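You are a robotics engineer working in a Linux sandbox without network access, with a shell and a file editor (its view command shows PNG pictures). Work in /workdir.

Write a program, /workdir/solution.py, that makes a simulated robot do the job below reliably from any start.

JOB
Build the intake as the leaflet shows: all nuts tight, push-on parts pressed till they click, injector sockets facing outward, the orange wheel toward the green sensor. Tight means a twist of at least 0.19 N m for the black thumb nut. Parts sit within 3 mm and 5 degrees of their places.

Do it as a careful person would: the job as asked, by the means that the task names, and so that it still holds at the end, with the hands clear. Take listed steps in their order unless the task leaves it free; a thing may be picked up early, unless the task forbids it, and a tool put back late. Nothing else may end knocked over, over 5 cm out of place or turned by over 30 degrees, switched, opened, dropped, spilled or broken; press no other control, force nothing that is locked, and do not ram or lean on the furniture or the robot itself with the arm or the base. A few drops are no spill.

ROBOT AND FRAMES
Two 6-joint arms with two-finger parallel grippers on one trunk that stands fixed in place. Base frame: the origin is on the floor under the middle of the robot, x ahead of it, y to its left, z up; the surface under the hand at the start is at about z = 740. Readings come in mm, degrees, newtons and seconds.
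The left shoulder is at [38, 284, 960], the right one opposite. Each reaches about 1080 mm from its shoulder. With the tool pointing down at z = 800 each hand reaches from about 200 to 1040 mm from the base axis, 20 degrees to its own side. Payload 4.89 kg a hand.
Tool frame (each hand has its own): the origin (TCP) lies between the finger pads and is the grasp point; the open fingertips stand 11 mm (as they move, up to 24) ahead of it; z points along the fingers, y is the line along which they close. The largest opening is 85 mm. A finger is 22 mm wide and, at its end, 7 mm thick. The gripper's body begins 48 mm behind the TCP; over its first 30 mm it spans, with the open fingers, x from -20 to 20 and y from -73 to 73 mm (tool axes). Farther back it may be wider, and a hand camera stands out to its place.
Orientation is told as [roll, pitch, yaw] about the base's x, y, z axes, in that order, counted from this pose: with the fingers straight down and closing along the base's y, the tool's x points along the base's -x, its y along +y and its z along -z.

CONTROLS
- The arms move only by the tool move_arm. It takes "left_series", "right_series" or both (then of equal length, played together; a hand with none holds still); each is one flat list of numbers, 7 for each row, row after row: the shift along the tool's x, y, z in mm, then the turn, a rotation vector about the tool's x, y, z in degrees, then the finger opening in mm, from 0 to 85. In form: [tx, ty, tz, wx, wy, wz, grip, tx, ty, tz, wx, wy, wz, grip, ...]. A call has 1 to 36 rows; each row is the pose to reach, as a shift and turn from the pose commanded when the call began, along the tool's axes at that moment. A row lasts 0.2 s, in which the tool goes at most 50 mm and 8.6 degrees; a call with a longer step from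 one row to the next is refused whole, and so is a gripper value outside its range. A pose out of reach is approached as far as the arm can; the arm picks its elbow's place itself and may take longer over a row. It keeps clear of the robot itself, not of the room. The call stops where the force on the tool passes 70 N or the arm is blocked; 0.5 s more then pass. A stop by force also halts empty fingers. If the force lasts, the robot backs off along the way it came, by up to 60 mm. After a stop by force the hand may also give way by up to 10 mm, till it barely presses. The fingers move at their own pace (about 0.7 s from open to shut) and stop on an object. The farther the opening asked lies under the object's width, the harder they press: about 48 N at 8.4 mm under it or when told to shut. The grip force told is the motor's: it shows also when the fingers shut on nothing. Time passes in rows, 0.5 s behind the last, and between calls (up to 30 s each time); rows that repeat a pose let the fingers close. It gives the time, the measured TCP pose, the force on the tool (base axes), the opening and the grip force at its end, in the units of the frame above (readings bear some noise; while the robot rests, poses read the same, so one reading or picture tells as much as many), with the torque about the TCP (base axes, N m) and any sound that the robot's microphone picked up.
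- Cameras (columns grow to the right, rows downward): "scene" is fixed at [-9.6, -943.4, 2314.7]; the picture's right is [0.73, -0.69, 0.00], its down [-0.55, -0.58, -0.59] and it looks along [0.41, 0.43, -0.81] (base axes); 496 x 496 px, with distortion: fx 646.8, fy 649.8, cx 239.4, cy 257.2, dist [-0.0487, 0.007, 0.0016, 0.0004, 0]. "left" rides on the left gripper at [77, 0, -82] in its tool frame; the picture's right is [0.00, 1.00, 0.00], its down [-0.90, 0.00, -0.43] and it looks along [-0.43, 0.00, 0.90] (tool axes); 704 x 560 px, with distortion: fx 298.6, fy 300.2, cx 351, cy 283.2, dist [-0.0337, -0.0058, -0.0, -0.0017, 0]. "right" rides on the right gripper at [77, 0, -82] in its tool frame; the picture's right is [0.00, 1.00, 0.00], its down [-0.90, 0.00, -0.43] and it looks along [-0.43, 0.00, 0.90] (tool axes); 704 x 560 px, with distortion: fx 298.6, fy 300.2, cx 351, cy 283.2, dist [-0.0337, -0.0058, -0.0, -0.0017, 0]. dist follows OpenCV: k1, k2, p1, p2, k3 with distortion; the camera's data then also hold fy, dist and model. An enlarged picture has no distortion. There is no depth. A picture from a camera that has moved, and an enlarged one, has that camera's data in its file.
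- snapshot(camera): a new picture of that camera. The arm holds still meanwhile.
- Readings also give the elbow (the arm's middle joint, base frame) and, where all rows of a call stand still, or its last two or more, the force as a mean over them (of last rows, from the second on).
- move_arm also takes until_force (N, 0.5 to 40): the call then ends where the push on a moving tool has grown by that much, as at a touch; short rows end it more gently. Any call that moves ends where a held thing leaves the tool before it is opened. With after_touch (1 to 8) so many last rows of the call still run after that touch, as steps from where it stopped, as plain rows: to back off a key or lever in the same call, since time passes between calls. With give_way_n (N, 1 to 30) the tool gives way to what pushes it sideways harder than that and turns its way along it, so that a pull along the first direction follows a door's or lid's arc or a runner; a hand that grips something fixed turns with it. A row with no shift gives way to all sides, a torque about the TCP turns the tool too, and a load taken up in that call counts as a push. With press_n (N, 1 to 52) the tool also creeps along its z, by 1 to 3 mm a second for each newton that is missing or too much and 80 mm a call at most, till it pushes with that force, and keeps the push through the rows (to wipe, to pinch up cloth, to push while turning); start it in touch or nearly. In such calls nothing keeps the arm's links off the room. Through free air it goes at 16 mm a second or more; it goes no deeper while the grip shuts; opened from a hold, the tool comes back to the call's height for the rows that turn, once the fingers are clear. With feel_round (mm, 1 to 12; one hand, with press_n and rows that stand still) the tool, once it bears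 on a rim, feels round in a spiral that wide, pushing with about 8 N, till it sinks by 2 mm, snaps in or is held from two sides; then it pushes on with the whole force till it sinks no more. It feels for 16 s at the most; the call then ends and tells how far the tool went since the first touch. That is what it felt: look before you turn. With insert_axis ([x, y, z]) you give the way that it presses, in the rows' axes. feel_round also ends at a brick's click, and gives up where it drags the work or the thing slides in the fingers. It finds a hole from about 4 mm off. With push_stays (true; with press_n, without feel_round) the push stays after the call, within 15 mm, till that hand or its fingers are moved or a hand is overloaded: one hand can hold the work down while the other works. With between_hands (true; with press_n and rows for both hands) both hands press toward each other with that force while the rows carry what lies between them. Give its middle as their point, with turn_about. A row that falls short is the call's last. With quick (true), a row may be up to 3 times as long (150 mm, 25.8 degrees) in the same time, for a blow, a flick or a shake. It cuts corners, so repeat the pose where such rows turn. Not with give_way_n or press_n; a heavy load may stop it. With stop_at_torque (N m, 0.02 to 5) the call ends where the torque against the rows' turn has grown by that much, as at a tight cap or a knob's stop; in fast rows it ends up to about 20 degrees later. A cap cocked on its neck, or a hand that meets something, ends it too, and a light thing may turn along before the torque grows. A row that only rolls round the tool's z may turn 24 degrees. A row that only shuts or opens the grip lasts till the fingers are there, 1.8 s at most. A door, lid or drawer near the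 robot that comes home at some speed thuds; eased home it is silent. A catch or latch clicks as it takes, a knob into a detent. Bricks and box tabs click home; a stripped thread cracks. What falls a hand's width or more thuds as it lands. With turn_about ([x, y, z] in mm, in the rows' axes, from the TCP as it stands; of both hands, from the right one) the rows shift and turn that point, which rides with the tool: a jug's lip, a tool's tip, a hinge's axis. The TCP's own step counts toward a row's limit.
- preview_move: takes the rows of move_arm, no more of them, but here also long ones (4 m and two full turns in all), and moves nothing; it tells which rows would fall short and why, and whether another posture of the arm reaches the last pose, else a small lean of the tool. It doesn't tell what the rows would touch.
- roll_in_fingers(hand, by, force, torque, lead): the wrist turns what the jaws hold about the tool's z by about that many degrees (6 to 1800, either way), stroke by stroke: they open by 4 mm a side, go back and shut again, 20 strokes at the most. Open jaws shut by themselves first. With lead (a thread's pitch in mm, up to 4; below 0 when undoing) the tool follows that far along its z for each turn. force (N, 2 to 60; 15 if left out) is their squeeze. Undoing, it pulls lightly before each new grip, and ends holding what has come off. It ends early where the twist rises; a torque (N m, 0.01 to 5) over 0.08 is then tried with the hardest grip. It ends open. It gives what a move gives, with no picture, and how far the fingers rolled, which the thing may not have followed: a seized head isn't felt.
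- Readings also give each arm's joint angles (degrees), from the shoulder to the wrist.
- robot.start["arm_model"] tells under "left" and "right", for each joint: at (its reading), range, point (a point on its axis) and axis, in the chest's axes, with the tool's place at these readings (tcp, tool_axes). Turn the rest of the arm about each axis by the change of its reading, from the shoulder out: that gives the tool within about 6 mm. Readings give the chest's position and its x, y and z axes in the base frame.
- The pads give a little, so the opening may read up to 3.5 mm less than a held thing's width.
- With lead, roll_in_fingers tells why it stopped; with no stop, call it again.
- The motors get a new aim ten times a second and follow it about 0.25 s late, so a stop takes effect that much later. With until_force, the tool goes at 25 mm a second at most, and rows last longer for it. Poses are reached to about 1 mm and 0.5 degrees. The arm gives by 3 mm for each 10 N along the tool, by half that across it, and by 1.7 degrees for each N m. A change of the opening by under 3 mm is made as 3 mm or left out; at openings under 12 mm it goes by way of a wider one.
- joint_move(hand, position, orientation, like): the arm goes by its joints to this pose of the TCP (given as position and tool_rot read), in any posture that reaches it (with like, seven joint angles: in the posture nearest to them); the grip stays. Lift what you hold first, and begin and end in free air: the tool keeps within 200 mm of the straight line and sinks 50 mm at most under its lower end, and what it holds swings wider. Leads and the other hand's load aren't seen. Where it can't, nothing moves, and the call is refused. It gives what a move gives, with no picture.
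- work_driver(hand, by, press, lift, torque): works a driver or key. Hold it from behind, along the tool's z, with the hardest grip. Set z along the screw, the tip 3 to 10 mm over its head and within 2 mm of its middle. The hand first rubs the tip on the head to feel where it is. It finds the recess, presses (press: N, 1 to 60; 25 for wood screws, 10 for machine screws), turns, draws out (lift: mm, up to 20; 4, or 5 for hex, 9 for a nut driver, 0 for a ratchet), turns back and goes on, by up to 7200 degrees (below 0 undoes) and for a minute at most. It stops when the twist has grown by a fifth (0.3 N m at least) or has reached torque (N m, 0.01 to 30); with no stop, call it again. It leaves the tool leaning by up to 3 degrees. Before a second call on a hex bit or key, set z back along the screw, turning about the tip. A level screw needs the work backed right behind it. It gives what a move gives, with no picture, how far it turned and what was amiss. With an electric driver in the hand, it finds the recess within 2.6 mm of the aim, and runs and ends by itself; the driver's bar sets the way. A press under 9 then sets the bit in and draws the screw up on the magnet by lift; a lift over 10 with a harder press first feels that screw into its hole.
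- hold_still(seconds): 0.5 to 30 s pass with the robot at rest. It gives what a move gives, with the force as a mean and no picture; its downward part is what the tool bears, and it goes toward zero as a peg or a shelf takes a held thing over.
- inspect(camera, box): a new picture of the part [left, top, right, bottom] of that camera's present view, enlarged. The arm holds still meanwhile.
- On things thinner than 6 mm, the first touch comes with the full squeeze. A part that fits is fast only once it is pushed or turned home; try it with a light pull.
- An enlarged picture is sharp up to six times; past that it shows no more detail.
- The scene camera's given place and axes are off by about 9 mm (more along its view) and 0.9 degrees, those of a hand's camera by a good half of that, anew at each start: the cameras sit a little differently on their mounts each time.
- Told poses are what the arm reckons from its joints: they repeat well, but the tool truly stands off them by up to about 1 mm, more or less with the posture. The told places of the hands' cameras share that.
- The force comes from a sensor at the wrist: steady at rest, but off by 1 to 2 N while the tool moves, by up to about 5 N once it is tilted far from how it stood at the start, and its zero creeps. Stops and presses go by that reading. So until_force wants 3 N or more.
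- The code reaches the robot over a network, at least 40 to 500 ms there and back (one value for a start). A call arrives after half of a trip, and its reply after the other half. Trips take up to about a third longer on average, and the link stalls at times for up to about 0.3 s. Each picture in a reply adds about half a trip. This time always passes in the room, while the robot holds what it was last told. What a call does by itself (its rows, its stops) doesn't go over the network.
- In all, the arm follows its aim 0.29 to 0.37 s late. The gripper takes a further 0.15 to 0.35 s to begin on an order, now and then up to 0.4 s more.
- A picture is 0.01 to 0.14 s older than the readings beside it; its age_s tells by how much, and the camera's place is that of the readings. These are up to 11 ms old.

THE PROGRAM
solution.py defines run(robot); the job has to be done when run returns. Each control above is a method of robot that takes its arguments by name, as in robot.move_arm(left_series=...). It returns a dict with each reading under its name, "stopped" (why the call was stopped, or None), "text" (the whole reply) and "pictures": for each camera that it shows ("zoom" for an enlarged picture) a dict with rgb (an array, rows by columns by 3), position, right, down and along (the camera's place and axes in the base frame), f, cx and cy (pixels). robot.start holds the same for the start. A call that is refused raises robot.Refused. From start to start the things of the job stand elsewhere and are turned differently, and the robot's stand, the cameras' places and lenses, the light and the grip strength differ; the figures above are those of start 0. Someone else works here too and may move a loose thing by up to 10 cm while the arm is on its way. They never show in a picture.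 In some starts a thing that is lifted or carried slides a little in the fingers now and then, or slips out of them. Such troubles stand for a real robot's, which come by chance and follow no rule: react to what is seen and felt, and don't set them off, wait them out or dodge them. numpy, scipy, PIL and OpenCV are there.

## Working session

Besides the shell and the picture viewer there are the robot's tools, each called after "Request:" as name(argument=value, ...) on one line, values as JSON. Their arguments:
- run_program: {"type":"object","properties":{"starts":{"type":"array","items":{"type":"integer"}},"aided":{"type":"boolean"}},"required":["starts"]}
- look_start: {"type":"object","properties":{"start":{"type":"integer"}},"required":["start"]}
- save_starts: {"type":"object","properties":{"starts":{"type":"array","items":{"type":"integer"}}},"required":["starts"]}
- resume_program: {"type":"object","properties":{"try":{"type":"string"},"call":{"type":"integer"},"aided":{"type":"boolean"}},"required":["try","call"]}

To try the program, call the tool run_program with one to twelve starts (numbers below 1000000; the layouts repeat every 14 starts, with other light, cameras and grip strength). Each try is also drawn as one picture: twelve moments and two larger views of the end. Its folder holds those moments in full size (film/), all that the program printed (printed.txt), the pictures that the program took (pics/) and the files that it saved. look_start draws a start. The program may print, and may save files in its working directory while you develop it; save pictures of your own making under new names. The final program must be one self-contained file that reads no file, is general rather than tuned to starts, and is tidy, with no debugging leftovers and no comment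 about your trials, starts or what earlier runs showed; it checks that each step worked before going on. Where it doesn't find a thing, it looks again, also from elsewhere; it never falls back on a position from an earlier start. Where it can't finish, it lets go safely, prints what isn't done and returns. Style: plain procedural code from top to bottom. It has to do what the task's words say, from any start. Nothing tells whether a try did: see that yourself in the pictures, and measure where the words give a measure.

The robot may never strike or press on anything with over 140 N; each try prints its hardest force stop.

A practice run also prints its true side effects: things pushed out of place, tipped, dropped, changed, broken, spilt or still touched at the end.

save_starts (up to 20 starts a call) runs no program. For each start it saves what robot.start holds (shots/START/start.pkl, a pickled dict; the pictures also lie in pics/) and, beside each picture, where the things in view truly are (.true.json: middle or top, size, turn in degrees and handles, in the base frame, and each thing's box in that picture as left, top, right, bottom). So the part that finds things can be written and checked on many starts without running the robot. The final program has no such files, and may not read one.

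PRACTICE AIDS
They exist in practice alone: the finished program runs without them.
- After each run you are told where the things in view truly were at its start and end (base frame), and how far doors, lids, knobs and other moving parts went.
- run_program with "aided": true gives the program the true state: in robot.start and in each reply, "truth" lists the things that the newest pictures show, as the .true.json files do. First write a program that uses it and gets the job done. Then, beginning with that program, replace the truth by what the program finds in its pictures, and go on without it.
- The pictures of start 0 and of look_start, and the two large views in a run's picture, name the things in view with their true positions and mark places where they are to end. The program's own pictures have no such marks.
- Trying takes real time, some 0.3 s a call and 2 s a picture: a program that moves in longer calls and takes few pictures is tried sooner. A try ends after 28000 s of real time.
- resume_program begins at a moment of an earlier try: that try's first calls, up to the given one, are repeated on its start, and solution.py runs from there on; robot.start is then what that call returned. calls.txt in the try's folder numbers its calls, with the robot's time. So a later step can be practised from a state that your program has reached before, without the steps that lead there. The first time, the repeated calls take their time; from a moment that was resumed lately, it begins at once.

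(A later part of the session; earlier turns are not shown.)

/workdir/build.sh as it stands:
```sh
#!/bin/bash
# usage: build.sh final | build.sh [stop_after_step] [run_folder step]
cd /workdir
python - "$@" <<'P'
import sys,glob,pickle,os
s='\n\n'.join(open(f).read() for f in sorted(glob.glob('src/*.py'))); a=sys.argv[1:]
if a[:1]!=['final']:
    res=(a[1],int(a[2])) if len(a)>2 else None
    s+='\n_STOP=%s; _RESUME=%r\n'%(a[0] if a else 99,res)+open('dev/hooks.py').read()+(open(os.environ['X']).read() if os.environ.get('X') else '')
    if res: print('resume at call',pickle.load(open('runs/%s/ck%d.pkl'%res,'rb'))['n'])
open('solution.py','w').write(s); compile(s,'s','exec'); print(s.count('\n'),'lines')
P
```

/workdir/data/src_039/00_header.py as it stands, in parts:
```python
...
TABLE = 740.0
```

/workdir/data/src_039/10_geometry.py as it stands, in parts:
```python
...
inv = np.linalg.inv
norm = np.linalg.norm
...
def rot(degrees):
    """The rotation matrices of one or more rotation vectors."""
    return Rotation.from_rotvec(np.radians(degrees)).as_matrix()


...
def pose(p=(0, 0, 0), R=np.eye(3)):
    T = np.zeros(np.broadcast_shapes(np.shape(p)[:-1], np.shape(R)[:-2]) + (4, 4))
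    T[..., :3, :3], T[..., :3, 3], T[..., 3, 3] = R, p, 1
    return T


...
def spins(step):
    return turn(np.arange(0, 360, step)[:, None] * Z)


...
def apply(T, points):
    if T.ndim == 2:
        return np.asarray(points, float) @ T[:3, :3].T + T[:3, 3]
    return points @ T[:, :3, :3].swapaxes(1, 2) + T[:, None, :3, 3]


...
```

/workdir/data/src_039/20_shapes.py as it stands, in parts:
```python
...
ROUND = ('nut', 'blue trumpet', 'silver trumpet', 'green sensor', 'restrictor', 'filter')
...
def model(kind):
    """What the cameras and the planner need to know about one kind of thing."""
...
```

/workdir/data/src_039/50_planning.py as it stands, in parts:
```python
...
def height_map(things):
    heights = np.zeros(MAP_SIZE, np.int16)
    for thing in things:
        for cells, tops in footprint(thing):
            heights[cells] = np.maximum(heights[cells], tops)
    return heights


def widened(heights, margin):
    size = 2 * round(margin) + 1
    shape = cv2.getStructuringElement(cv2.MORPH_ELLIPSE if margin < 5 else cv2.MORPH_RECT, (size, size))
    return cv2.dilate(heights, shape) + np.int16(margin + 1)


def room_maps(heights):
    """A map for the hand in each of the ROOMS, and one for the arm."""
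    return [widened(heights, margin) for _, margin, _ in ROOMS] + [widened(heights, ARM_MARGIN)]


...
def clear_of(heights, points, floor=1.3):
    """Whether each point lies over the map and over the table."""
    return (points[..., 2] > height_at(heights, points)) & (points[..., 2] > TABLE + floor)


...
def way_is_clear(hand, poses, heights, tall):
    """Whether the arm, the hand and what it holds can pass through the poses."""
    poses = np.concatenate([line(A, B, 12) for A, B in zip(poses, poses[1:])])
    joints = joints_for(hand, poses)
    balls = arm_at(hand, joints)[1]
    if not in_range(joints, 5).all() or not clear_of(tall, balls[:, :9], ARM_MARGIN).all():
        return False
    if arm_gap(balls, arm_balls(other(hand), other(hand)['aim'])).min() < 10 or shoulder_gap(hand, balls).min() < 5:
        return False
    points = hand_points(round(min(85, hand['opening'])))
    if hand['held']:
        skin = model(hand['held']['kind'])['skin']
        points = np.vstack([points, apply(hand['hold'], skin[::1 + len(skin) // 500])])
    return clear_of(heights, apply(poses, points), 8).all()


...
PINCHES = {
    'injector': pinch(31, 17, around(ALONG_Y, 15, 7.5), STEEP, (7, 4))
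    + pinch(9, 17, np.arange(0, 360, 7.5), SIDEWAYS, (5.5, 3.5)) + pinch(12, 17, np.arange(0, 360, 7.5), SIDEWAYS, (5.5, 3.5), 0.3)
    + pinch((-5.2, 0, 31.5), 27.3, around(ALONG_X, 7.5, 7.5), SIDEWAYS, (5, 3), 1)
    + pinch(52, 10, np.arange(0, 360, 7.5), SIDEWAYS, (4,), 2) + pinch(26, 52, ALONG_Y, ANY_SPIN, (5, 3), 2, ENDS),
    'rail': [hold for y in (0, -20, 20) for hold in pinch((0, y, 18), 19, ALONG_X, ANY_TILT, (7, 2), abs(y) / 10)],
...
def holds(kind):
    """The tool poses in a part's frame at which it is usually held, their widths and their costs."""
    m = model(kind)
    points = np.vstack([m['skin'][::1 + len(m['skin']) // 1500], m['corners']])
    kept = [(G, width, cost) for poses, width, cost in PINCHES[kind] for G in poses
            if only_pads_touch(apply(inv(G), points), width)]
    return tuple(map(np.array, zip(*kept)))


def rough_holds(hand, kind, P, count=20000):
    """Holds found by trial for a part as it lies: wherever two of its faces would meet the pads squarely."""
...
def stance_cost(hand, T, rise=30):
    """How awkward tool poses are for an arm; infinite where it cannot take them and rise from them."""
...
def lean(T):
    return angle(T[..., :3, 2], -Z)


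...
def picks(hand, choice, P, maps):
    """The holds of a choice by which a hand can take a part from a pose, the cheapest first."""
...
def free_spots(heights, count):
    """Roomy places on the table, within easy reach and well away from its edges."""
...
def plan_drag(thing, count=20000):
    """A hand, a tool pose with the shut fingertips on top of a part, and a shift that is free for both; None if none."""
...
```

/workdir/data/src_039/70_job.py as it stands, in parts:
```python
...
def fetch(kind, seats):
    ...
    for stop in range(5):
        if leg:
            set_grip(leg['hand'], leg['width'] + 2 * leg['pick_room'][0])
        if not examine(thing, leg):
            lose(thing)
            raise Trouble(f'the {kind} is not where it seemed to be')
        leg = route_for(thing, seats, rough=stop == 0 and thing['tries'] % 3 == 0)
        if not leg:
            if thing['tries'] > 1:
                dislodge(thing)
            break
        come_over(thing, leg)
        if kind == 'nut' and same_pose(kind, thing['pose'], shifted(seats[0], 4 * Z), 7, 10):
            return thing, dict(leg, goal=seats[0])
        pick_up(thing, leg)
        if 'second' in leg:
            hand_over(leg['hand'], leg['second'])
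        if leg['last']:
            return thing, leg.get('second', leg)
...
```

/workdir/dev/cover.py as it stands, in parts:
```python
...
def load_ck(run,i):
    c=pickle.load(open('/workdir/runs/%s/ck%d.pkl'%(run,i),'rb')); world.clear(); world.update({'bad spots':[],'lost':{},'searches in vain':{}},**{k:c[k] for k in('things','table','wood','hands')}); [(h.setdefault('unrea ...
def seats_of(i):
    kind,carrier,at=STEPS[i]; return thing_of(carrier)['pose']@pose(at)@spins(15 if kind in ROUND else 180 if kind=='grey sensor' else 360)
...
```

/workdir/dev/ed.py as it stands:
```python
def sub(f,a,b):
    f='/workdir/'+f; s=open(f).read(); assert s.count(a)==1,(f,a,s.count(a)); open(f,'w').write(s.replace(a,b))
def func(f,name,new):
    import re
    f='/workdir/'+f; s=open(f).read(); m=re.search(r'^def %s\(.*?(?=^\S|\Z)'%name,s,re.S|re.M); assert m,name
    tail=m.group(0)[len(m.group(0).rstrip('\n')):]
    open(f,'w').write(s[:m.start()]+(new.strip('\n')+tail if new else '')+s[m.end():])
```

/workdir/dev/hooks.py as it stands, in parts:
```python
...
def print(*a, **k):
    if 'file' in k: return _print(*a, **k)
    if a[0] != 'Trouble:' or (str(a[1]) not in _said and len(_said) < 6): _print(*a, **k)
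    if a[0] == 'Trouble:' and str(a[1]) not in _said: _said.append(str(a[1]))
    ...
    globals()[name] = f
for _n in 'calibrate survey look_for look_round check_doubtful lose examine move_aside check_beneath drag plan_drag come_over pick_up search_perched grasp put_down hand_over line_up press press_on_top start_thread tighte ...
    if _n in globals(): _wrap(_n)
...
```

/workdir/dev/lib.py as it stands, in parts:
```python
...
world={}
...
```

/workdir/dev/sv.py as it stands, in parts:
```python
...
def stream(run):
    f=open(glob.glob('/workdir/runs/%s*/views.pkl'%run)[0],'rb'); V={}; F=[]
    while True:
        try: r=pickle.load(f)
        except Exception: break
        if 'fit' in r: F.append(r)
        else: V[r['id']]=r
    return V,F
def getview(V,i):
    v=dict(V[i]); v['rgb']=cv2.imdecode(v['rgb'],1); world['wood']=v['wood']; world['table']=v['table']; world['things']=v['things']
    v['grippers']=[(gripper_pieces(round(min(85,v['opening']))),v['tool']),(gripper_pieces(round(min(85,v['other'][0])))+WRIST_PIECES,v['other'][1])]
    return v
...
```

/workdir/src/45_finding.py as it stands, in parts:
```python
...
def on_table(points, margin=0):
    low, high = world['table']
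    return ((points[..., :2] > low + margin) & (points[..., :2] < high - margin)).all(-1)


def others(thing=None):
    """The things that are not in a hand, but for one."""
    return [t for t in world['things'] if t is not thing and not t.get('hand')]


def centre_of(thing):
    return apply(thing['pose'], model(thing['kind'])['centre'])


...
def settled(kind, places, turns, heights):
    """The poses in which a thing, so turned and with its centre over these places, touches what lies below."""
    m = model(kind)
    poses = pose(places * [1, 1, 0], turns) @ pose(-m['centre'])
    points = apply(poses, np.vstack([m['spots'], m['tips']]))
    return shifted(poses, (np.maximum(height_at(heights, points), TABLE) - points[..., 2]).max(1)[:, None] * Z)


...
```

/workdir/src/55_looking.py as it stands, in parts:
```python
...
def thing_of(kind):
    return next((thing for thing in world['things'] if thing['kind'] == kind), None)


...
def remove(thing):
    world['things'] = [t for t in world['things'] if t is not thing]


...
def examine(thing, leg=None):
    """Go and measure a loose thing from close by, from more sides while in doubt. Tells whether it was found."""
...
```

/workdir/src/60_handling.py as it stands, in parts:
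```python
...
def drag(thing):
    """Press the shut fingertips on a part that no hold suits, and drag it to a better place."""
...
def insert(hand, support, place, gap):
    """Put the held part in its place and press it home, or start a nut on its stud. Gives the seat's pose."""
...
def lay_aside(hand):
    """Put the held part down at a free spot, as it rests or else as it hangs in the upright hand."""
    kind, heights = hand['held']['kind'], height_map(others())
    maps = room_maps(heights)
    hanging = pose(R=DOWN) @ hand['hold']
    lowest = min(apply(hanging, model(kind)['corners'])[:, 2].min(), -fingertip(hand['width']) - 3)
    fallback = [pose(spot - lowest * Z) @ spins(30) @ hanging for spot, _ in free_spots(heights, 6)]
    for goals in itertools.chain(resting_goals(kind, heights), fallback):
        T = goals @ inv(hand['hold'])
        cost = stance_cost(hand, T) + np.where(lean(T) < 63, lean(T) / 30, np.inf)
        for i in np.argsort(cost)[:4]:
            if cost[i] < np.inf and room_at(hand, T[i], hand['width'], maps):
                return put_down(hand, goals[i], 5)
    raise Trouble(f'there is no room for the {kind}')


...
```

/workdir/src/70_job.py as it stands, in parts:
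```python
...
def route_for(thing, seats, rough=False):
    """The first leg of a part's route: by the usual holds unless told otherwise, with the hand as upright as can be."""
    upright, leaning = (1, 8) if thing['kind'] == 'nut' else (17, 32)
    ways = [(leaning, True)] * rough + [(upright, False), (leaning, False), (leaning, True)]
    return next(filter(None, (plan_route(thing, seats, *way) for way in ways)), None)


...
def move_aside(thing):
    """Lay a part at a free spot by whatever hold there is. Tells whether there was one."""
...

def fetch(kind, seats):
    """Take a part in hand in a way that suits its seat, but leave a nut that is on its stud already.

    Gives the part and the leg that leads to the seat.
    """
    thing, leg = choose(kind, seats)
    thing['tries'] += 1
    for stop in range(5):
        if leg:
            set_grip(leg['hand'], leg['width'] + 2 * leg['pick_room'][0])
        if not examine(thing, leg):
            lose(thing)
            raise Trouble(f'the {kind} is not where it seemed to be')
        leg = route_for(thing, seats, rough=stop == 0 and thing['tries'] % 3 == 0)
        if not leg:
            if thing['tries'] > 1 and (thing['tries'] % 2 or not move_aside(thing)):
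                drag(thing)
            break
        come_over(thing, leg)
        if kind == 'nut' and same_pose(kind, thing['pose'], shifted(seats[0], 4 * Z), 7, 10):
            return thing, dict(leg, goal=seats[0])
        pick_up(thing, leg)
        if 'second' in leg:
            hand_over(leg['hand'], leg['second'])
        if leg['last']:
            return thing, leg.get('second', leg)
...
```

View /workdir/v/a.png

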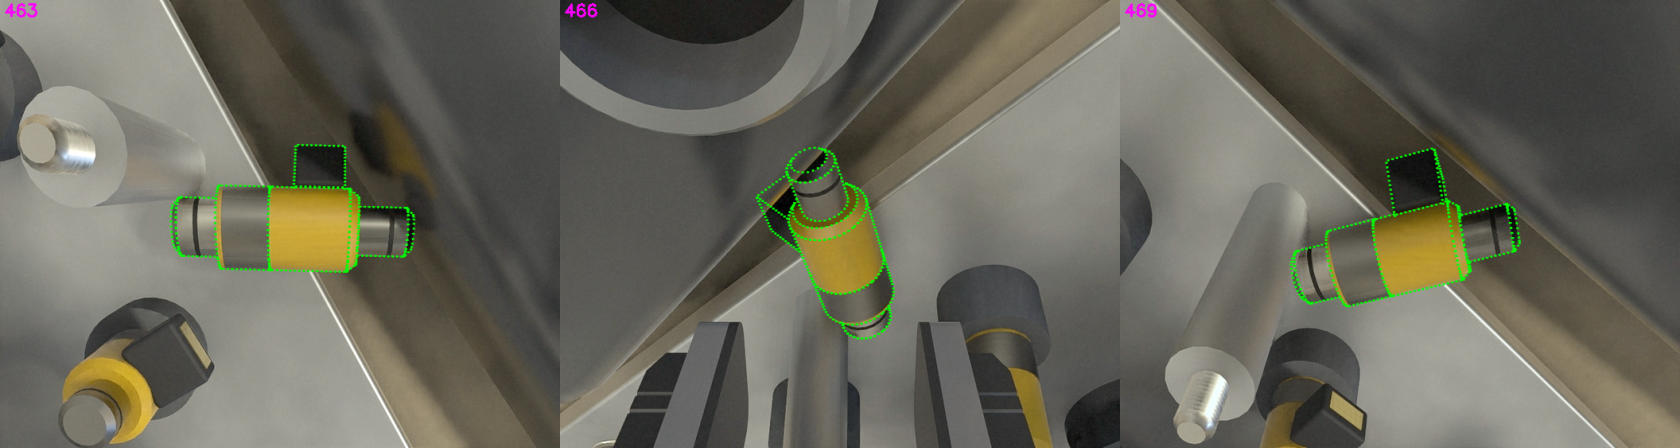

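```bash
cd /workdir; cat dev/lib.py | head -30; cat > dev/t_nb.py <<'P'
exec(open('/workdir/dev/cover.py').read().split("if __name__")[0])
exec(open('/workdir/dev/sv.py').read().split("if __name__")[0].split('\n',2)[2])
def can(thing,seats):
    if route_for(thing,seats): return 'R'
    kind,P,maps=thing['kind'],thing['pose'],room_maps(height_map(others(thing)))
    if any(picks(hand,choice,P,maps) for hand in world['hands'] for choice in (holds(kind),rough_holds(hand,kind,P))): return 'A'
    return 'D' if plan_drag(thing) else 'X'
if sys.argv[1]=='one':
    load_ck('041_start78',4); V,F=stream('041_start78'); v=getview(V,478)
    thing=[t for t in world['things'] if t['kind']=='injector' and t['loose']][0]
    print(can(thing,seats_of(1)))
    remove(thing_of('cover')); print(can(thing,seats_of(1)))
else:
  rng=np.random.default_rng(int(sys.argv[2])); runs=['037_start%d'%s for s in range(74,83)]
  for kind,steps in (('injector',(0,1,2,3)),('nut',(5,6,12,13)),('silver trumpet',(7,10)),('green sensor',(15,)),('grey sensor',(14,))):
    res=[]
    for k in range(int(sys.argv[1])):
        i=rng.choice(steps); load_ck(runs[k%len(runs)],i)
        thing=[t for t in world['things'] if t['kind']==kind and t['loose']][0]; B=thing_of('base')['pose']
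        H=height_map(others(thing)); seat=seats_of(i)[0]
        while 1:
            p=seat[:3,3]+np.r_[rng.normal(0,55,2),0]; R=rot(rng.uniform(0,360)*Z)@model(kind)['rests'][rng.integers(min(3,len(model(kind)['rests'])))][:3,:3]
            T=settled(kind,p[None],R[None],H)[0]; low=apply(T,model(kind)['corners'])[:,2].min()
            if low<TABLE+11.5 and on_table(T[:3,3],30): break
        thing['pose']=T; s=can(thing,seats_of(i))
        if s in 'XD':
            near=sorted([t for t in others(thing) if t['loose'] and t['kind']!='leaflet'],key=lambda t:norm(apply(t['pose'],model(t['kind'])['spots'])-centre_of(thing),axis=1).min())
            d=norm(apply(near[0]['pose'],model(near[0]['kind'])['spots'])-centre_of(thing),axis=1).min()
            remove(near[0]); s+='>'+can(thing,seats_of(i))+'(%s %.0f %s)'%(near[0]['kind'],d,apply(inv(B),centre_of(thing)).round())
        res.append(s)
    print(kind,' '.join(res),flush=True)
P
time python dev/t_nb.py one; (timeout 560 python dev/t_nb.py 18 1 > v/nb1.txt & timeout 560 python dev/t_nb.py 18 2 > v/nb2.txt; wait); cat v/nb1.txt v/nb2.txt
```

```text
import glob,pickle,time,sys
for f in sorted(glob.glob('/workdir/src/*.py')): exec(compile(open(f).read(),f,'exec'))
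np.set_printoptions(precision=2,suppress=True,linewidth=170)
REF={**pickle.load(open('/workdir/data/ref_a.pkl','rb')),**pickle.load(open('/workdir/data/ref_b.pkl','rb'))}
def load(f): return [dict(p,rgb=cv2.imdecode(p['rgb'],1)) for p in pickle.load(open(f,'rb'))]
def sheet(ims,n,f='/workdir/v/a.png'):
    h=max(i.shape[0] for i in ims); w=max(i.shape[1] for i in ims)
    ims=[np.pad(i,((0,h-i.shape[0]),(0,w-i.shape[1]),(0,0))) for i in ims]; ims+=[ims[0]*0]*(-len(ims)%n)
    cv2.imwrite(f,np.vstack([np.hstack(ims[k:k+n]) for k in range(0,len(ims),n)]))
def bright(rgb,g=.7): return np.ascontiguousarray((255*(rgb[...,::-1]/255.)**g).astype('u1'))
def draw(im,view,m,T,col=(0,255,0),known=(),r=12):
    e=visible_edges(m,T,view,known)
    for u,v in project(view,apply(T,e[:,0])): cv2.circle(im,(int(u*16),int(v*16)),r,col,-1,cv2.LINE_AA,4)
import json
world={}
MOUNTS=pickle.load(open('/workdir/data/mounts.pkl','rb'))
NAMES={'red fuel rail':'rail','carbon plenum cover':'cover','short silver trumpet':'silver trumpet','long blue trumpet':'blue trumpet','fuel injector':'injector','black thumb nut':'nut','grey pressure sensor':'grey sensor','green temperature sensor':'green sensor'}
def truth(n):
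    out=[]
    for c in ('scene','left','right'):
        for t in json.load(open(f'/workdir/shots/{n}/pics/000_{c}.true.json'))['things']:
            if not any(norm(np.subtract(t['centre'],o['centre']))<2 for o in out): out.append(t)
    return out
def survey_views(n,tags=('survey',),low=False):
    V=[]
    for p in load(f'/workdir/data/s{n}.pkl'):
        if p['tag'] in tags and (low or p['position'][2]>1050):
            h=p['hand']; v=make_view(p,{'mount':MOUNTS[n,h],'told mount':CAMERA}); v['grippers']=[(gripper_pieces(85),v['tool'])]; V.append(v)
    return V
PAL=np.array([(120,190,230),(60,100,130),(0,0,0),(90,80,80),(170,160,160),(255,255,255),(0,0,255),(30,0,110),(255,60,0),(0,160,0),(0,255,255),(0,130,255),(0,150,150),(120,200,120),(90,80,80),(255,0,255)],'u1')
X
R
injector R R R R X>R(cover 24 [-135.   69.   13.]) D>D(cover 91 [ -68. -124.   17.]) R R R R R R R R R R R R
nut R R R R D>R(cover 26 [-119.  -36.   21.]) R R R R R R R X>D(cover 60 [-105.  -10.   22.]) R A R R R
silver trumpet R R R R R R R R R R R R R R R R R R
green sensor R R R R R R R R R R R R R R X>X(holder 303 [75. 21. 10.]) R R R
grey sensor R R R R R R R R R R R R R R R R R R
injector R R R R R R R R R R R R R X>D(cover 55 [-92.   8.  18.]) R R R R
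nut A R R R R R R R R R R R R R R R R R
silver trumpet R R R R R R R R R R R R R R R R R R
green sensor R R R R R D>R(filter 181 [  54. -123.   22.]) R R R R R R R A R R R R
grey sensor R R R R R R R R R R R R R R R R R R
real	0m6.259s
user	0m6.685s
sys	0m0.156s
```

```bash
cd /workdir; python - <<'P'
import sys; sys.path.insert(0,'dev')
from ed import *
sub('src/70_job.py','''            if thing['tries'] > 1 and (thing['tries'] % 2 or not move_aside(thing)):
                drag(thing)
''','''            if thing['tries'] > 1:
                work_free(thing)
''')
sub('src/70_job.py','''def fetch(kind, seats):''','''def work_free(thing):
    """Help a part that has no route: lay it aside, or take away a loose part that hems it in, or drag it."""
    if thing['tries'] % 2 or not move_aside(thing):
        neighbours = [t for t in others(thing) if t['loose'] and t['kind'] in PINCHES
                      and norm(apply(t['pose'], model(t['kind'])['spots']) - centre_of(thing), axis=1).min() < 70]
        if not any(examine(t) and move_aside(t) for t in neighbours):
            drag(thing)


def fetch(kind, seats):''')
func('src/50_planning.py','resting_goals','''def with_room(kind, poses, heights):
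    """Those of some poses at which a part keeps clear of the things in a map."""
    return poses[clear_of(heights, apply(poses, skin_points(kind, 1500)), -1).all(1)]


def resting_goals(kind, heights):
    """Sets of poses in which a part can be put down on the way, upright ones first."""
    m, crowded = model(kind), widened(heights, 6)
    rests = sorted(m['rests'][:{'injector': 2, 'rail': 1}.get(kind)], key=lambda rest: -rest[2, 2])
    spots = [spot for spot, room in free_spots(heights, 8) if room > min(m['radius'], 60) + 10]
    for rest in rests:
        for spot in spots:
            poses = with_room(kind, pose(spot) @ spins(15) @ rest, crowded)
            if len(poses) >= 6:
                yield from [poses] if kind in ROUND and abs(rest[2, 2]) > 0.9 else np.array_split(poses, 6)
''')
sub('src/60_handling.py',"fallback = [pose(spot - lowest * Z) @ spins(30) @ hanging for spot, _ in free_spots(heights, 6)]","fallback = [with_room(kind, pose(spot - lowest * Z) @ spins(30) @ hanging, maps[0]) for spot, _ in free_spots(heights, 6)]")
sub('src/50_planning.py',"""        skin = model(hand['held']['kind'])['skin']
        points = np.vstack([points, apply(hand['hold'], skin[::1 + len(skin) // 500])])
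""","""        points = np.vstack([points, apply(hand['hold'], skin_points(hand['held']['kind'], 500))])
""")
sub('src/50_planning.py',"""    m = model(kind)
    points = np.vstack([m['skin'][::1 + len(m['skin']) // 1500], m['corners']])
""","""    points = np.vstack([skin_points(kind, 1500), model(kind)['corners']])
""")
open('src/20_shapes.py','a').write('''

def skin_points(kind, most):
    skin = model(kind)['skin']
    return skin[::1 + len(skin) // most]
''')
sub('dev/hooks.py',"move_aside check_beneath","move_aside work_free check_beneath")
P
tail -12 src/20_shapes.py; cat > dev/t_e.py <<'P'
exec(open('/workdir/dev/cover.py').read().split("if __name__")[0])
load_ck('037_start78',4); h=world['hands'][0]
E=np.zeros((0,4,4)); print(stance_cost(h,E)+np.where(lean(E)<63,lean(E)/30,np.inf))
for run in range(74,84):
    load_ck('037_start%d'%run,2); out=[]
    for kind in ('cover','rail'):
        t=thing_of(kind); H=height_map(others(t)); g=list(resting_goals(kind,H)); out.append(len(g)//6)
    print(run,out)
P
python dev/t_e.py; ./build.sh 4 x78 4
```

```text
    rests = np.array([turn(tilt * Y) @ turn(spin * Z) for tilt, spin in RESTS.get(kind, [UPRIGHT])])
    rests = rests @ pose(-centre)
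    return dict(solids=solids, corners=corners, centre=centre, radius=radius, skin=points, skin_normals=normals,
                edges=edge_samples(pieces, min(3.01, 0.5 + radius / 50)),
                spots=points[spots], normals=normals[spots], colours=[list(SHADES).index(c) for c in colours[spots]],
                tips=tips, halo=tips + (3 + radius / 25) * outward, outward=outward,
                rests=shifted(rests, -apply(rests, corners)[..., 2].min(1)[:, None] * Z))


def skin_points(kind, most):
    skin = model(kind)['skin']
    return skin[::1 + len(skin) // most]
[]
74 [2, 2]
75 [1, 5]
76 [2, 3]
77 [2, 4]
78 [2, 2]
79 [4, 6]
80 [3, 6]
81 [2, 5]
82 [3, 3]
83 [4, 4]
resume at call 414
2274 lines
```

Request:
resume_program(try="040_start78", call=414)

```text
start 78: the program ran to its end; ended at 1656 s after 202 calls; force stops 0; side effects: none; picture: runs/042_start78/film.png
truly, at the start (base frame, mm): red fuel rail middle [645.0, 131.0, 754.0], turned 180.0 degrees; carbon plenum cover middle [572.0, -117.0, 769.0], turned -81.0 degrees; short silver trumpet middle [666.0, -564.0, 758.0], turned 20.0 degrees; long blue trumpet middle [905.0, -494.0, 767.0], turned -113.0 degrees; long blue trumpet middle [863.0, -261.0, 767.0], turned -84.0 degrees; short silver trumpet middle [491.0, -354.0, 758.0], turned -103.0 degrees; fuel injector middle [680.0, 400.0, 748.0], turned 128.0 degrees; fuel injector middle [842.0, 249.0, 748.0], turned 10.0 degrees; fuel injector middle [502.0, 228.0, 748.0], turned 85.0 degrees; fuel injector middle [848.0, 95.0, 748.0], turned -39.0 degrees; black thumb nut middle [730.0, 328.0, 747.0], turned -90.0 degrees; black thumb nut middle [585.0, 358.0, 747.0], turned 142.0 degrees; black thumb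 nut middle [841.0, 188.0, 747.0], turned -113.0 degrees; black thumb nut middle [574.0, 198.0, 747.0], turned 80.0 degrees; grey pressure sensor middle [921.0, -343.0, 750.0], turned -74.0 degrees; green temperature sensor middle [602.0, -497.0, 749.0], turned -112.0 degrees
truly, at the end (base frame, mm): red fuel rail middle [666.0, -129.0, 813.0], turned -90.0 degrees; carbon plenum cover middle [530.0, -110.0, 769.0], turned -75.0 degrees; short silver trumpet middle [666.0, -564.0, 758.0], turned 20.0 degrees; long blue trumpet middle [905.0, -494.0, 767.0], turned -113.0 degrees; long blue trumpet middle [863.0, -261.0, 767.0], turned -84.0 degrees; short silver trumpet middle [491.0, -354.0, 758.0], turned -103.0 degrees; fuel injector middle [675.0, -88.0, 782.0], turned -90.0 degrees; fuel injector middle [675.0, -152.0, 782.0], turned -90.0 degrees; fuel injector middle [675.0, -24.0, 782.0], turned -90.0 degrees; fuel injector middle [675.0, -216.0, 782.0], turned -89.0 degrees; black thumb nut middle [730.0, 328.0, 747.0], turned -90.0 degrees; black thumb nut middle [585.0, 358.0, 747.0], turned 142.0 degrees; black thumb nut middle [841.0, 188.0, 747.0], turned -113.0 degrees; black thumb nut middle [574.0, 198.0, 747.0], turned 80.0 degrees; grey pressure sensor middle [921.0, -343.0, 750.0], turned -74.0 degrees; white restrictor middle [573.0, -398.0, 764.0], turned 180.0 degrees
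Trouble: the injector cannot be taken from where it lies
```

```bash
cd /workdir; X=dev/x9.py ./build.sh 11 037_start83 11
```

```text
resume at call 381
2293 lines
```

Request:
resume_program(try="037_start83", call=381)

```text
start 83: the program ran to its end; ended at 3127 s after 640 calls; force stops 0; side effects: none; picture: runs/043_start83/film.png
truly, at the start (base frame, mm): red fuel rail middle [731.0, -85.0, 754.0], turned 90.0 degrees; carbon plenum cover middle [627.0, -104.0, 769.0], turned -88.0 degrees; short silver trumpet middle [907.0, -344.0, 758.0], turned 4.0 degrees; long blue trumpet middle [950.0, -146.0, 767.0], turned 89.0 degrees; long blue trumpet middle [965.0, -432.0, 767.0], turned -146.0 degrees; short silver trumpet middle [702.0, -373.0, 758.0], turned -89.0 degrees; fuel injector middle [626.0, 199.0, 748.0], turned -87.0 degrees; fuel injector middle [724.0, 171.0, 748.0], turned -98.0 degrees; fuel injector middle [659.0, 259.0, 748.0], turned -126.0 degrees; fuel injector middle [955.0, 0.0, 748.0], turned -6.0 degrees; black thumb nut middle [924.0, 365.0, 747.0], turned 122.0 degrees; black thumb nut middle [705.0, 381.0, 747.0], turned 110.0 degrees; black thumb nut middle [697.0, 129.0, 747.0], turned 98.0 degrees; black thumb nut middle [652.0, 394.0, 747.0], turned 161.0 degrees; grey pressure sensor middle [938.0, -277.0, 750.0], turned -13.0 degrees; green temperature sensor middle [612.0, -452.0, 749.0], turned -89.0 degrees
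truly, at the end (base frame, mm): red fuel rail middle [766.0, -78.0, 813.0], turned -90.0 degrees; carbon plenum cover middle [857.0, -67.0, 831.0], turned -83.0 degrees; fuel injector middle [775.0, 26.0, 782.0], turned -90.0 degrees; fuel injector middle [775.0, -102.0, 782.0], turned -90.0 degrees; fuel injector middle [775.0, -38.0, 782.0], turned -90.0 degrees; fuel injector middle [775.0, -166.0, 782.0], turned -89.0 degrees; black thumb nut middle [924.0, 365.0, 747.0], turned 122.0 degrees; black thumb nut middle [705.0, 381.0, 747.0], turned 110.0 degrees; black thumb nut middle [752.0, -134.0, 834.0], turned 167.0 degrees; black thumb nut middle [752.0, -6.0, 834.0], turned -132.0 degrees; grey pressure sensor middle [938.0, -277.0, 750.0], turned -13.0 degrees; green temperature sensor middle [612.0, -452.0, 749.0], turned -89.0 degrees; white restrictor middle [677.0, -558.0, 764.0], turned -63.0 degrees; throttle body middle [790.0, -290.0, 758.0], turned 84.0 degrees; red air filter middle [860.0, -496.0, 767.0], turned -92.0 degrees
Trouble: the cover slipped out
Trouble: the silver trumpet is not where it seemed to be
Trouble: no silver trumpet is to be seen
FAILED 7
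Not done: silver trumpet, blue trumpet, blue trumpet, silver trumpet, cover, nut, nut, grey sensor, green sensor, restrictor, throttle, filter
```

```bash
cd /workdir; grep -v "^ *[0-9]* *[0-9.]* *\(fit\|search\)" runs/043_start83/log.txt | cut -c1-200 | head -150
```

```text
 381    0.0  === STEP 11 cover cpu 0
 381    0.0  route_for cover[ 626. -104.  769.] arr
 381    0.0   -> leg[right w40 (6, 4, 0) last=True cost4.1]
 382 1147.0  examine cover[ 626. -104.  769.] leg[right w40 (6, 4, 0) last=True cost4.1]
 385 1150.1   -> True
 385 1150.1  route_for cover[ 627. -104.  769.] arr
 385 1150.1   -> leg[right w40 (6, 4, 0) last=True cost4.1]
 385 1150.1  come_over cover[ 627. -104.  769.] leg[right w40 (6, 4, 0) last=True cost4.1]
 387 1154.0  pick_up cover[ 627. -104.  769.] leg[right w40 (6, 4, 0) last=True cost4.1]
 387 1154.0   grasp right cover[ 627. -104.  769.] [ 627.  -103.7  810.7]l0 40
 389 1159.4    grip 0 -> 38.3 force 54.4
 391 1165.4  DROP cover [-46.7   5.1 136. ]
 392 1167.8  TROUBLE the cover slipped out
 392 1167.8  lose cover[813. -66. 904.]
 393 1170.4  === STEP 11 cover cpu 3
 393 1170.4  look_for cover
 393 1170.4   look_round cover[813. -66. 904.] 130
 398 1180.7    check_doubtful cover n7
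 398 1180.7     examine cover[866. -70. 831.]
 407 1229.6      -> True
 407 1229.6  check_beneath cover
 407 1229.6   examine cover[866. -70. 832.]
 416 1283.4    -> True
 416 1283.4   move_aside cover[866. -70. 832.]
 416 1283.4    come_over cover[866. -70. 832.] leg[right w40 (6, 4, 0) last=None cost2.5]
 419 1306.0    pick_up cover[866. -70. 832.] leg[right w40 (6, 4, 0) last=None cost2.5]
 419 1306.0     grasp right cover[866. -70. 832.] [865.6 -69.6 873.4]l0 40
 421 1311.4      grip 0 -> 40.0 force 53.8
 422 1313.2    lay_aside right
 422 1313.2     put_down right [ 630. -160.  740.]l180 5
 424 1318.9      look_at_held right
 430 1330.6    -> True
 430 1330.6   is_seated blue trumpet[ 858. -102.  805.] [ 858.2 -101.6  778.4]l180
 432 1335.0    -> True
 432 1335.0   is_seated blue trumpet[859. -38. 805.] [858.5 -37.8 778.2]l180
 438 1349.6    -> False
 438 1349.6   is_seated silver trumpet[ 858. -166.  796.] [ 858.3 -165.8  778.3]l180
 440 1353.7    -> True
 440 1353.7   is_seated silver trumpet[859.  27. 796.] [858.6  26.5 778.4]l180
 443 1365.3    -> True
 443 1365.3  route_for blue trumpet[859. -38. 805.] arr
 443 1365.3   -> leg[right w50 (6, 4, 0) last=True cost5.1]
 444 1368.8  examine blue trumpet[859. -38. 805.] leg[right w50 (6, 4, 0) last=True cost5.1]
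 451 1389.8   -> True
 451 1389.8  route_for blue trumpet[867. -30. 804.] arr
 451 1389.8   -> leg[right w50 (6, 4, 0) last=False cost10.6]
 451 1389.8  come_over blue trumpet[867. -30. 804.] leg[right w50 (6, 4, 0) last=False cost10.6]
 453 1405.0  pick_up blue trumpet[867. -30. 804.] leg[right w50 (6, 4, 0) last=False cost10.6]
 453 1405.0   grasp right blue trumpet[867. -30. 804.] [881.2 -20.1 835. ]l9 50
 455 1410.4    grip 0 -> 49.6 force 54.3
 456 1412.2  put_down right [ 890. -380.  740.]l180 6
 459 1420.3   look_at_held right
 465 1432.4  route_for blue trumpet[ 890. -380.  767.] arr
 465 1432.4   -> leg[right w50 (6, 4, 0) last=True cost4.8]
 466 1434.7  examine blue trumpet[ 890. -380.  767.] leg[right w50 (6, 4, 0) last=True cost4.8]
 469 1438.1   -> True
 469 1438.1  route_for blue trumpet[ 890. -380.  767.] arr
 469 1438.1   -> leg[right w50 (6, 4, 0) last=True cost4.8]
 469 1438.1  come_over blue trumpet[ 890. -380.  767.] leg[right w50 (6, 4, 0) last=True cost4.8]
 471 1442.5  pick_up blue trumpet[ 890. -380.  767.] leg[right w50 (6, 4, 0) last=True cost4.8]
 471 1442.5   grasp right blue trumpet[ 890. -380.  767.] [ 890.  -380.2  801.7]l0 50
 473 1447.9    grip 0 -> 49.3 force 54.2
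 474 1449.6  insert right base[824. -70. 786.] [ 0.  32.  38.5]l180 6
 474 1449.6   line_up right base[824. -70. 786.] [ 0.  32.  38.5]l180 True
 476 1457.6    look_at_held right
 478 1457.6   press right [859.2 -37.  840.2]l1 14
 485 1469.7    PRESS 13.7/-0 -0.3/1 -0.3/5 -0.3/10 -0.3/13 -0.5/18 -0.5/3 lat [ 0.1 -0.1] [-0.7 -3.7]
 487 1473.9  is_seated blue trumpet[859. -38. 805.] [858.3 -37.8 778.2]l180 right
 488 1473.9   -> True
 488 1473.9  === STEP 11 cover cpu 113
 488 1473.9  check_beneath cover
 488 1473.9   is_seated blue trumpet[ 858. -102.  805.] [ 858.2 -101.6  778.4]l180
 490 1479.4    -> True
 490 1479.4   is_seated blue trumpet[858. -38. 805.] [858.3 -37.8 778.2]l180
 492 1482.6    -> True
 492 1482.6   is_seated silver trumpet[ 858. -166.  796.] [ 858.3 -165.8  778.3]l180
 494 1485.9    -> True
 494 1485.9   is_seated silver trumpet[859.  27. 796.] [858.6  26.5 778.4]l180
 497 1497.5    -> True
 497 1497.5  route_for cover[ 630. -159.  770.] arr
 497 1497.5   -> leg[right w40 (6, 4, 0) last=True cost4.1]
 498 1500.9  examine cover[ 630. -159.  770.] leg[right w40 (6, 4, 0) last=True cost4.1]
 502 1510.8   -> True
 502 1510.8  route_for cover[ 631. -159.  769.] arr
 502 1510.8   -> leg[right w40 (6, 4, 0) last=True cost4.1]
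 502 1510.8  come_over cover[ 631. -159.  769.] leg[right w40 (6, 4, 0) last=True cost4.1]
 504 1515.0  pick_up cover[ 631. -159.  769.] leg[right w40 (6, 4, 0) last=True cost4.1]
 504 1515.0   grasp right cover[ 631. -159.  769.] [ 630.9 -159.2  810.7]l0 40
 506 1520.9    grip 0 -> 38.9 force 54.3
 508 1527.4  DROP cover [-16.7 -10.  137. ]
 509 1529.8  TROUBLE the cover slipped out
 509 1529.8  lose cover[839. -82. 905.]
 510 1532.4  === STEP 11 cover cpu 118
 510 1532.4  look_for cover
 510 1532.4   look_round cover[839. -82. 905.] 130
 517 1550.2    check_doubtful cover n6
 517 1550.2     examine cover[ 826. -103.  821.]
 528 1606.9      -> True
 528 1606.9  check_beneath cover
 528 1606.9   examine cover[ 826. -102.  823.]
 538 1668.4    -> True
 538 1668.4   move_aside cover[ 826. -103.  822.]
 538 1668.4    come_over cover[ 826. -103.  822.] leg[right w40 (6, 4, 0) last=None cost3.2]
 541 1695.5    pick_up cover[ 827. -102.  822.] leg[right w40 (6, 4, 0) last=None cost3.2]
 541 1695.5     grasp right cover[ 827. -102.  822.] [ 807.9 -107.2  860.5]l19 40
 543 1700.8      grip 0 -> 38.3 force 55.0
 544 1702.6    lay_aside right
 544 1702.6     put_down right [ 630. -160.  740.]l180 5
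 547 1709.7      look_at_held right
 553 1721.4    -> True
 553 1721.4   is_seated blue trumpet[ 858. -102.  805.] [ 858.2 -101.6  778.4]l180
 559 1736.8    -> False
 559 1736.8   is_seated blue trumpet[858. -38. 805.] [858.3 -37.8 778.2]l180
 565 1752.7    -> False
 565 1752.7   is_seated silver trumpet[ 858. -166.  796.] [ 858.3 -165.8  778.3]l180
 571 1767.2    -> False
 571 1767.2   is_seated silver trumpet[859.  27. 796.] [858.6  26.5 778.4]l180
 574 1779.2    -> True
 574 1779.2  route_for blue trumpet[ 858. -102.  805.] arr
 574 1779.2  route_for blue trumpet[858. -38. 805.] arr
 574 1779.2   -> leg[right w50 (6, 4, 0) last=True cost5.1]
 575 1783.2  examine blue trumpet[858. -38. 805.] leg[right w50 (6, 4, 0) last=True cost5.1]
 582 1804.3   -> True
 582 1804.3  route_for blue trumpet[863. -37. 803.] arr
 582 1804.3   -> leg[left w42 (2.5, 1.2, 3) last=False cost18.5]
 582 1804.3  come_over blue trumpet[863. -37. 803.] leg[left w42 (2.5, 1.2, 3) last=False cost18.5]
 587 1836.7  pick_up blue trumpet[865. -37. 802.] leg[left w42 (2.5, 1.2, 3) last=False cost18.5]
 587 1836.7   grasp left blue trumpet[865. -37. 802.] [843.9 -35.4 810.5]l46 41.84
 589 1841.9    grip 0 -> 41.5 force 54.1
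 590 1843.7  put_down left [790. 180. 794.]l0 6
 593 1854.0   look_at_held left
 599 1865.6  route_for blue trumpet[791. 180. 767.] arr
 599 1865.6   -> leg[left w42 (6, 4, 0) last=False cost11.7]
 599 1865.6  examine blue trumpet[791. 180. 767.] leg[left w42 (6, 4, 0) last=False cost11.7]
 603 1876.3   -> True
 603 1876.3  route_for blue trumpet[790. 179. 767.] arr
 603 1876.3   -> leg[right w42 (6, 4, 0) last=False cost11.9]
 603 1876.3  come_over blue trumpet[790. 179. 767.] leg[right w42 (6, 4, 0) last=False cost11.9]
 608 1900.6  pick_up blue trumpet[791. 180. 767.] leg[right w42 (6, 4, 0) last=False cost11.9]
 608 1900.6   grasp right blue trumpet[791. 180. 767.] [784.3 173.2 792.3]l50 42
 610 1906.0    grip 0 -> 41.2 force 54.6
 611 1907.8  put_down right [ 750. -400.  794.]l0 6
 614 1918.7   look_at_held right
 620 1930.8  route_for blue trumpet[ 750. -399.  767.] arr
 620 1930.8   -> leg[right w42 (6, 4, 0) last=False cost11.5]
 620 1930.8  examine blue trumpet[ 750. -399.  767.] leg[right w42 (6, 4, 0) last=False cost11.5]
 623 1937.5   -> True
 623 1937.5  route_for blue trumpet[ 750. -400.  767.] arr
 623 1937.5   -> leg[right w42 (6, 4, 0) last=False cost11.4]
 623 1937.5  come_over blue trumpet[ 750. -400.  767.] leg[right w42 (6, 4, 0) last=False cost11.4]
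```

View /workdir/runs/043_start83/film.png

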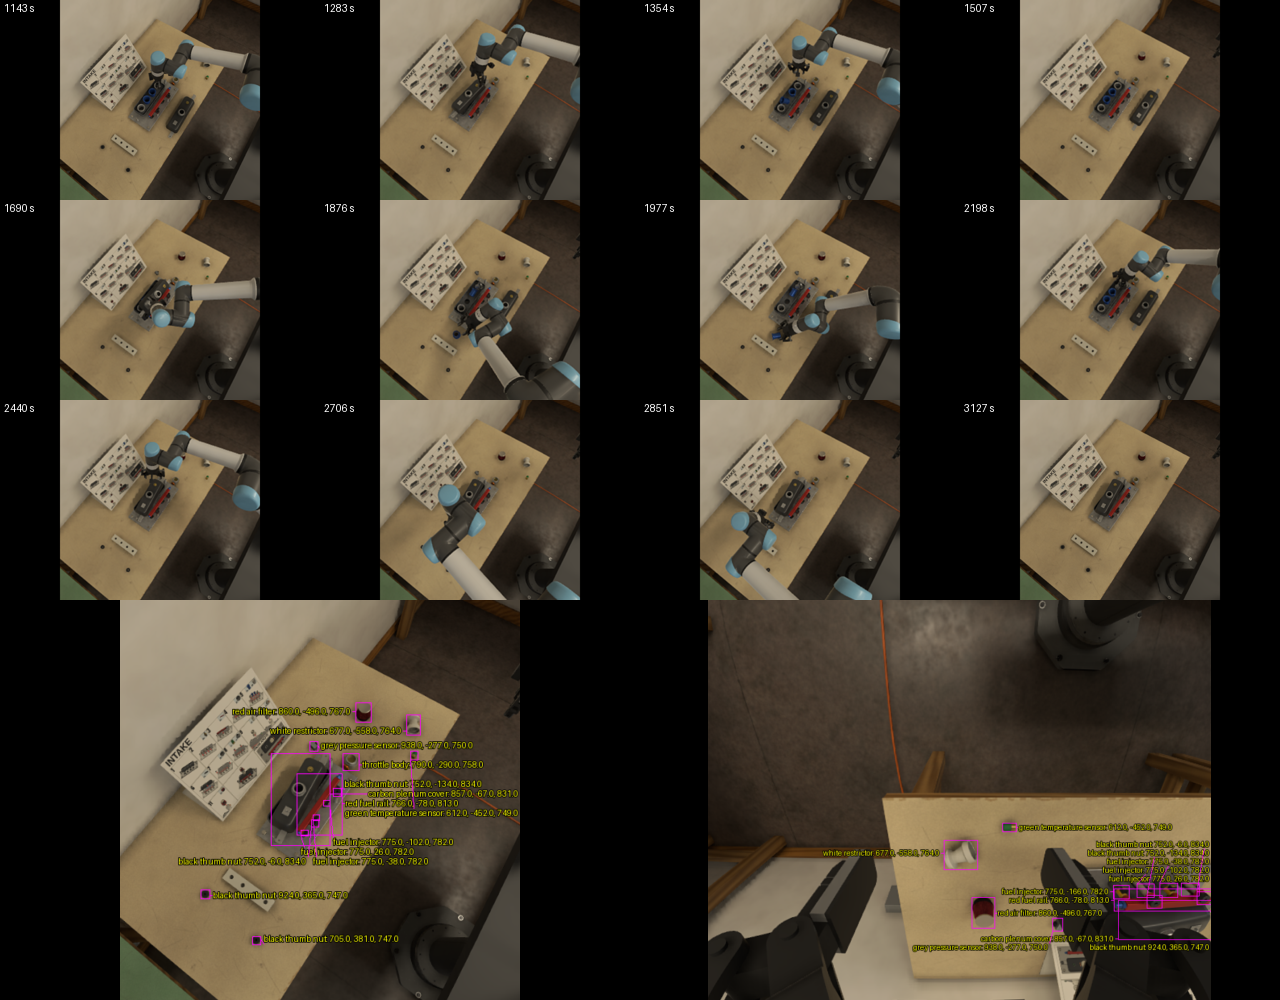

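```bash
cd /workdir; awk '$2>=2330' runs/043_start83/log.txt | grep -v "^ *[0-9]* *[0-9.]* *\(fit\)" | cut -c1-230 | head -70
```

```text
 786 2336.7    search cover [783, 786] 0 
 786 2336.7    search cover [783, 786] 0 
 786 2336.7    search_perched cover[869. -72. 885.] (dict,dict) n21 130
 786 2336.7     search cover [783, 786] 13 0.80(0.59)@857,-68,829/0 0.80(0.59)@857,-68,829/0 0.80(0.59)@857,-68,829/0 0.79(0.58)@857,-68,829/0 0.79(0.58)@857,-68,829/0
 786 2336.7    check_doubtful cover n5
 786 2336.7     examine cover[857. -68. 829.]
 790 2355.7      search cover [790, 789] 0 
 790 2355.7      search cover [789] 0 
 790 2355.7      search_perched cover[857. -68. 829.] (dict,dict) n21 25
 790 2355.7       search cover [790, 789] 13 0.76(0.49)@858,-66,826/5 0.76(0.49)@858,-66,826/5 0.76(0.49)@858,-66,826/5 0.70(0.41)@853,-62,853/9 0.67(0.55)@841,-21,890/83
 793 2370.4      search cover [789, 793, 792] 0 
 793 2370.4      search cover [792] 2 0.05(0.16)@957,-53,769/0 -0.68(0.15)@967,-131,769/0
 793 2370.4      search_perched cover[858. -66. 826.] n4 n21 25
 793 2370.4       search cover [789, 793, 792] 13 0.66(0.43)@857,-67,832/1 0.65(0.43)@857,-67,832/0 0.58(0.38)@858,-66,829/3 0.57(0.36)@858,-66,829/3 0.56(0.38)@858,-66,829/3
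 796 2387.7      search cover [792, 796, 795] 0 
 796 2387.7      search cover [795] 3 0.39(0.23)@959,-114,769/0 0.03(0.16)@953,-4,769/0 -0.54(0.21)@980,17,769/0
 796 2387.7      search_perched cover[857. -67. 832.] n6 n21 25
 796 2387.7       search cover [792, 796, 795] 13 0.76(0.49)@857,-67,831/0 0.70(0.46)@857,-67,831/0 0.70(0.46)@857,-67,831/0 0.69(0.46)@857,-67,831/0 0.65(0.43)@856,-67,831/2
 796 2387.7      -> True
 796 2387.7  check_beneath cover
 796 2387.7   examine cover[857. -67. 832.]
 799 2407.2    search cover [799, 798] 0 
 799 2407.2    search cover [798] 0 
 799 2407.2    search_perched cover[857. -67. 832.] (dict,dict) n21 25
 799 2407.2     search cover [799, 798] 13 0.71(0.45)@857,-68,831/1 0.70(0.42)@859,-69,823/4 0.70(0.44)@857,-67,831/1 0.70(0.44)@857,-67,831/1 0.69(0.44)@857,-68,830/1
 802 2421.7    search cover [798, 802, 801] 0 
 802 2421.7    search cover [801] 3 0.16(0.13)@957,-148,769/0 0.03(0.19)@953,-55,769/0 -0.23(0.16)@961,-103,769/0
 802 2421.7    search_perched cover[857. -68. 831.] n4 n21 25
 802 2421.7     search cover [798, 802, 801] 13 0.64(0.41)@857,-66,831/1 0.62(0.39)@857,-66,831/1 0.62(0.39)@857,-66,829/4 0.62(0.39)@857,-66,829/4 0.60(0.39)@857,-66,829/4
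 802 2421.7    -> False
 802 2421.7   is_seated blue trumpet[ 858. -102.  805.] [ 858.3 -101.9  778.5]l180
 810 2460.3    -> False
 810 2460.3   is_seated blue trumpet[858. -38. 805.] [857.5 -37.9 778.2]l180
 820 2490.9    -> False
 820 2490.9   is_seated silver trumpet[ 858. -166.  796.] [ 858.2 -165.9  778.4]l180
 826 2506.0    -> False
 826 2506.0   is_seated silver trumpet[859.  27. 796.] [858.6  26.5 778.4]l180
 834 2527.8    -> False
 834 2527.8  route_for silver trumpet[ 858. -166.  796.] arr
 834 2527.8  route_for silver trumpet[859.  27. 796.] arr
 834 2527.8  examine silver trumpet[859.  27. 796.] None
 838 2536.5   search silver trumpet [838] 0 
 838 2536.5   search silver trumpet [837] 4 0.50(0.09)@935,-41,762/81 0.48(0.07)@934,-47,762/81 0.43(0.04)@935,-30,762/81 0.24(0.04)@925,-43,758/180
 838 2536.5   search_perched silver trumpet[859.  27. 796.] (dict) n21 25
 838 2536.5    search silver trumpet [838] 13 0.66(0.53)@868,5,816/90 0.64(0.51)@841,41,823/80 0.62(0.57)@874,22,818/94 0.49(0.30)@847,16,872/74 0.48(0.30)@847,21,864/82
 842 2548.6   search silver trumpet [838, 842] 0 
 842 2548.6   search silver trumpet [841] 4 0.41(0.21)@917,40,762/81 0.34(0.16)@906,54,762/80 0.33(0.15)@916,38,762/80 0.30(0.10)@922,58,758/180
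 842 2548.6   search_perched silver trumpet[859.  27. 796.] (dict,dict) n21 25
 842 2548.6    search silver trumpet [838, 842] 13 0.70(0.58)@869,-8,835/38 0.56(0.35)@835,61,876/107 0.50(0.33)@846,8,875/67 0.30(0.34)@872,6,844/82 0.27(0.22)@863,47,862/60
 842 2548.6   -> False
 842 2548.6  lose silver trumpet[859.  27. 796.]
 842 2548.6  TROUBLE the silver trumpet is not where it seemed to be
 842 2548.6  === STEP 7 silver trumpet cpu 388
 842 2548.6  look_for silver trumpet
 842 2548.6   look_round silver trumpet[859.  27. 796.] 130
 846 2568.9    search silver trumpet [844, 846] 5 -0.34(0.23)@1038,-68,762/81 -0.37(0.27)@1041,-59,762/80 -0.39(0.23)@1047,114,762/80 -0.40(0.19)@1039,116,762/81 -0.45(0.28)@1040,-50,762/82
 846 2568.9    search silver trumpet [844, 846] 4 0.42(0.15)@913,52,762/81 0.39(0.14)@905,61,762/81 0.37(0.16)@908,38,763/82 0.34(0.12)@921,63,758/180
 846 2568.9    search_perched silver trumpet[859.  27. 796.] (dict,dict) n21 130
 846 2568.9     search silver trumpet [844, 846] 13 1.03(0.71)@897,-55,775/100 0.32(0.24)@924,-66,771/130 0.32(0.21)@885,86,781/144 0.32(0.24)@926,-68,770/130 0.31(0.20)@890,77,792/92
 846 2568.9    check_doubtful silver trumpet n7
 846 2568.9     examine silver trumpet[897. -55. 775.]
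 851 2592.6      search silver trumpet [851] 3 0.25(0.17)@912,-49,762/81 0.24(0.16)@910,-61,762/81 0.24(0.15)@910,-57,762/81
 851 2592.6      search silver trumpet [850] 5 0.49(0.25)@913,-8,762/81 0.48(0.07)@943,-98,762/81 0.44(0.20)@912,-26,762/81 0.40(0.07)@929,-97,758/180 -0.01(0.12)@1030,-62,758/0
 851 2592.6      search_perched silver trumpet[897. -55. 775.] (dict) n21 25
 851 2592.6       search silver trumpet [851] 13 1.12(0.86)@890,-25,769/96 1.09(0.73)@898,-65,773/96 1.09(0.88)@887,-44,789/96 1.07(0.71)@897,-49,778/96 0.88(0.60)@887,-80,777/96
 854 2602.1      search silver trumpet [854] 0 
 854 2602.1      search silver trumpet [853] 4 0.48(0.20)@1021,-52,758/0 0.45(0.17)@1016,-55,762/81 0.44(0.13)@1009,-66,762/81 0.35(0.15)@1002,-69,762/79
 854 2602.1      search_perched silver trumpet[890. -25. 769.] (dict) n21 25
 854 2602.1       search silver trumpet [854] 13 0.56(0.46)@898,-17,840/55 0.38(0.36)@876,-7,862/58 0.21(0.20)@908,-38,791/127 0.07(0.12)@924,-60,810/57 0.04(0.24)@856,-25,852/95
 857 2610.8      search silver trumpet [854, 857] 5 0.56(0.22)@888,-8,762/81 0.39(0.15)@893,-19,762/81 0.35(0.23)@886,-3,762/81 0.30(0.09)@888,-15,758/180 -0.07(0.09)@883,-17,758/0
```

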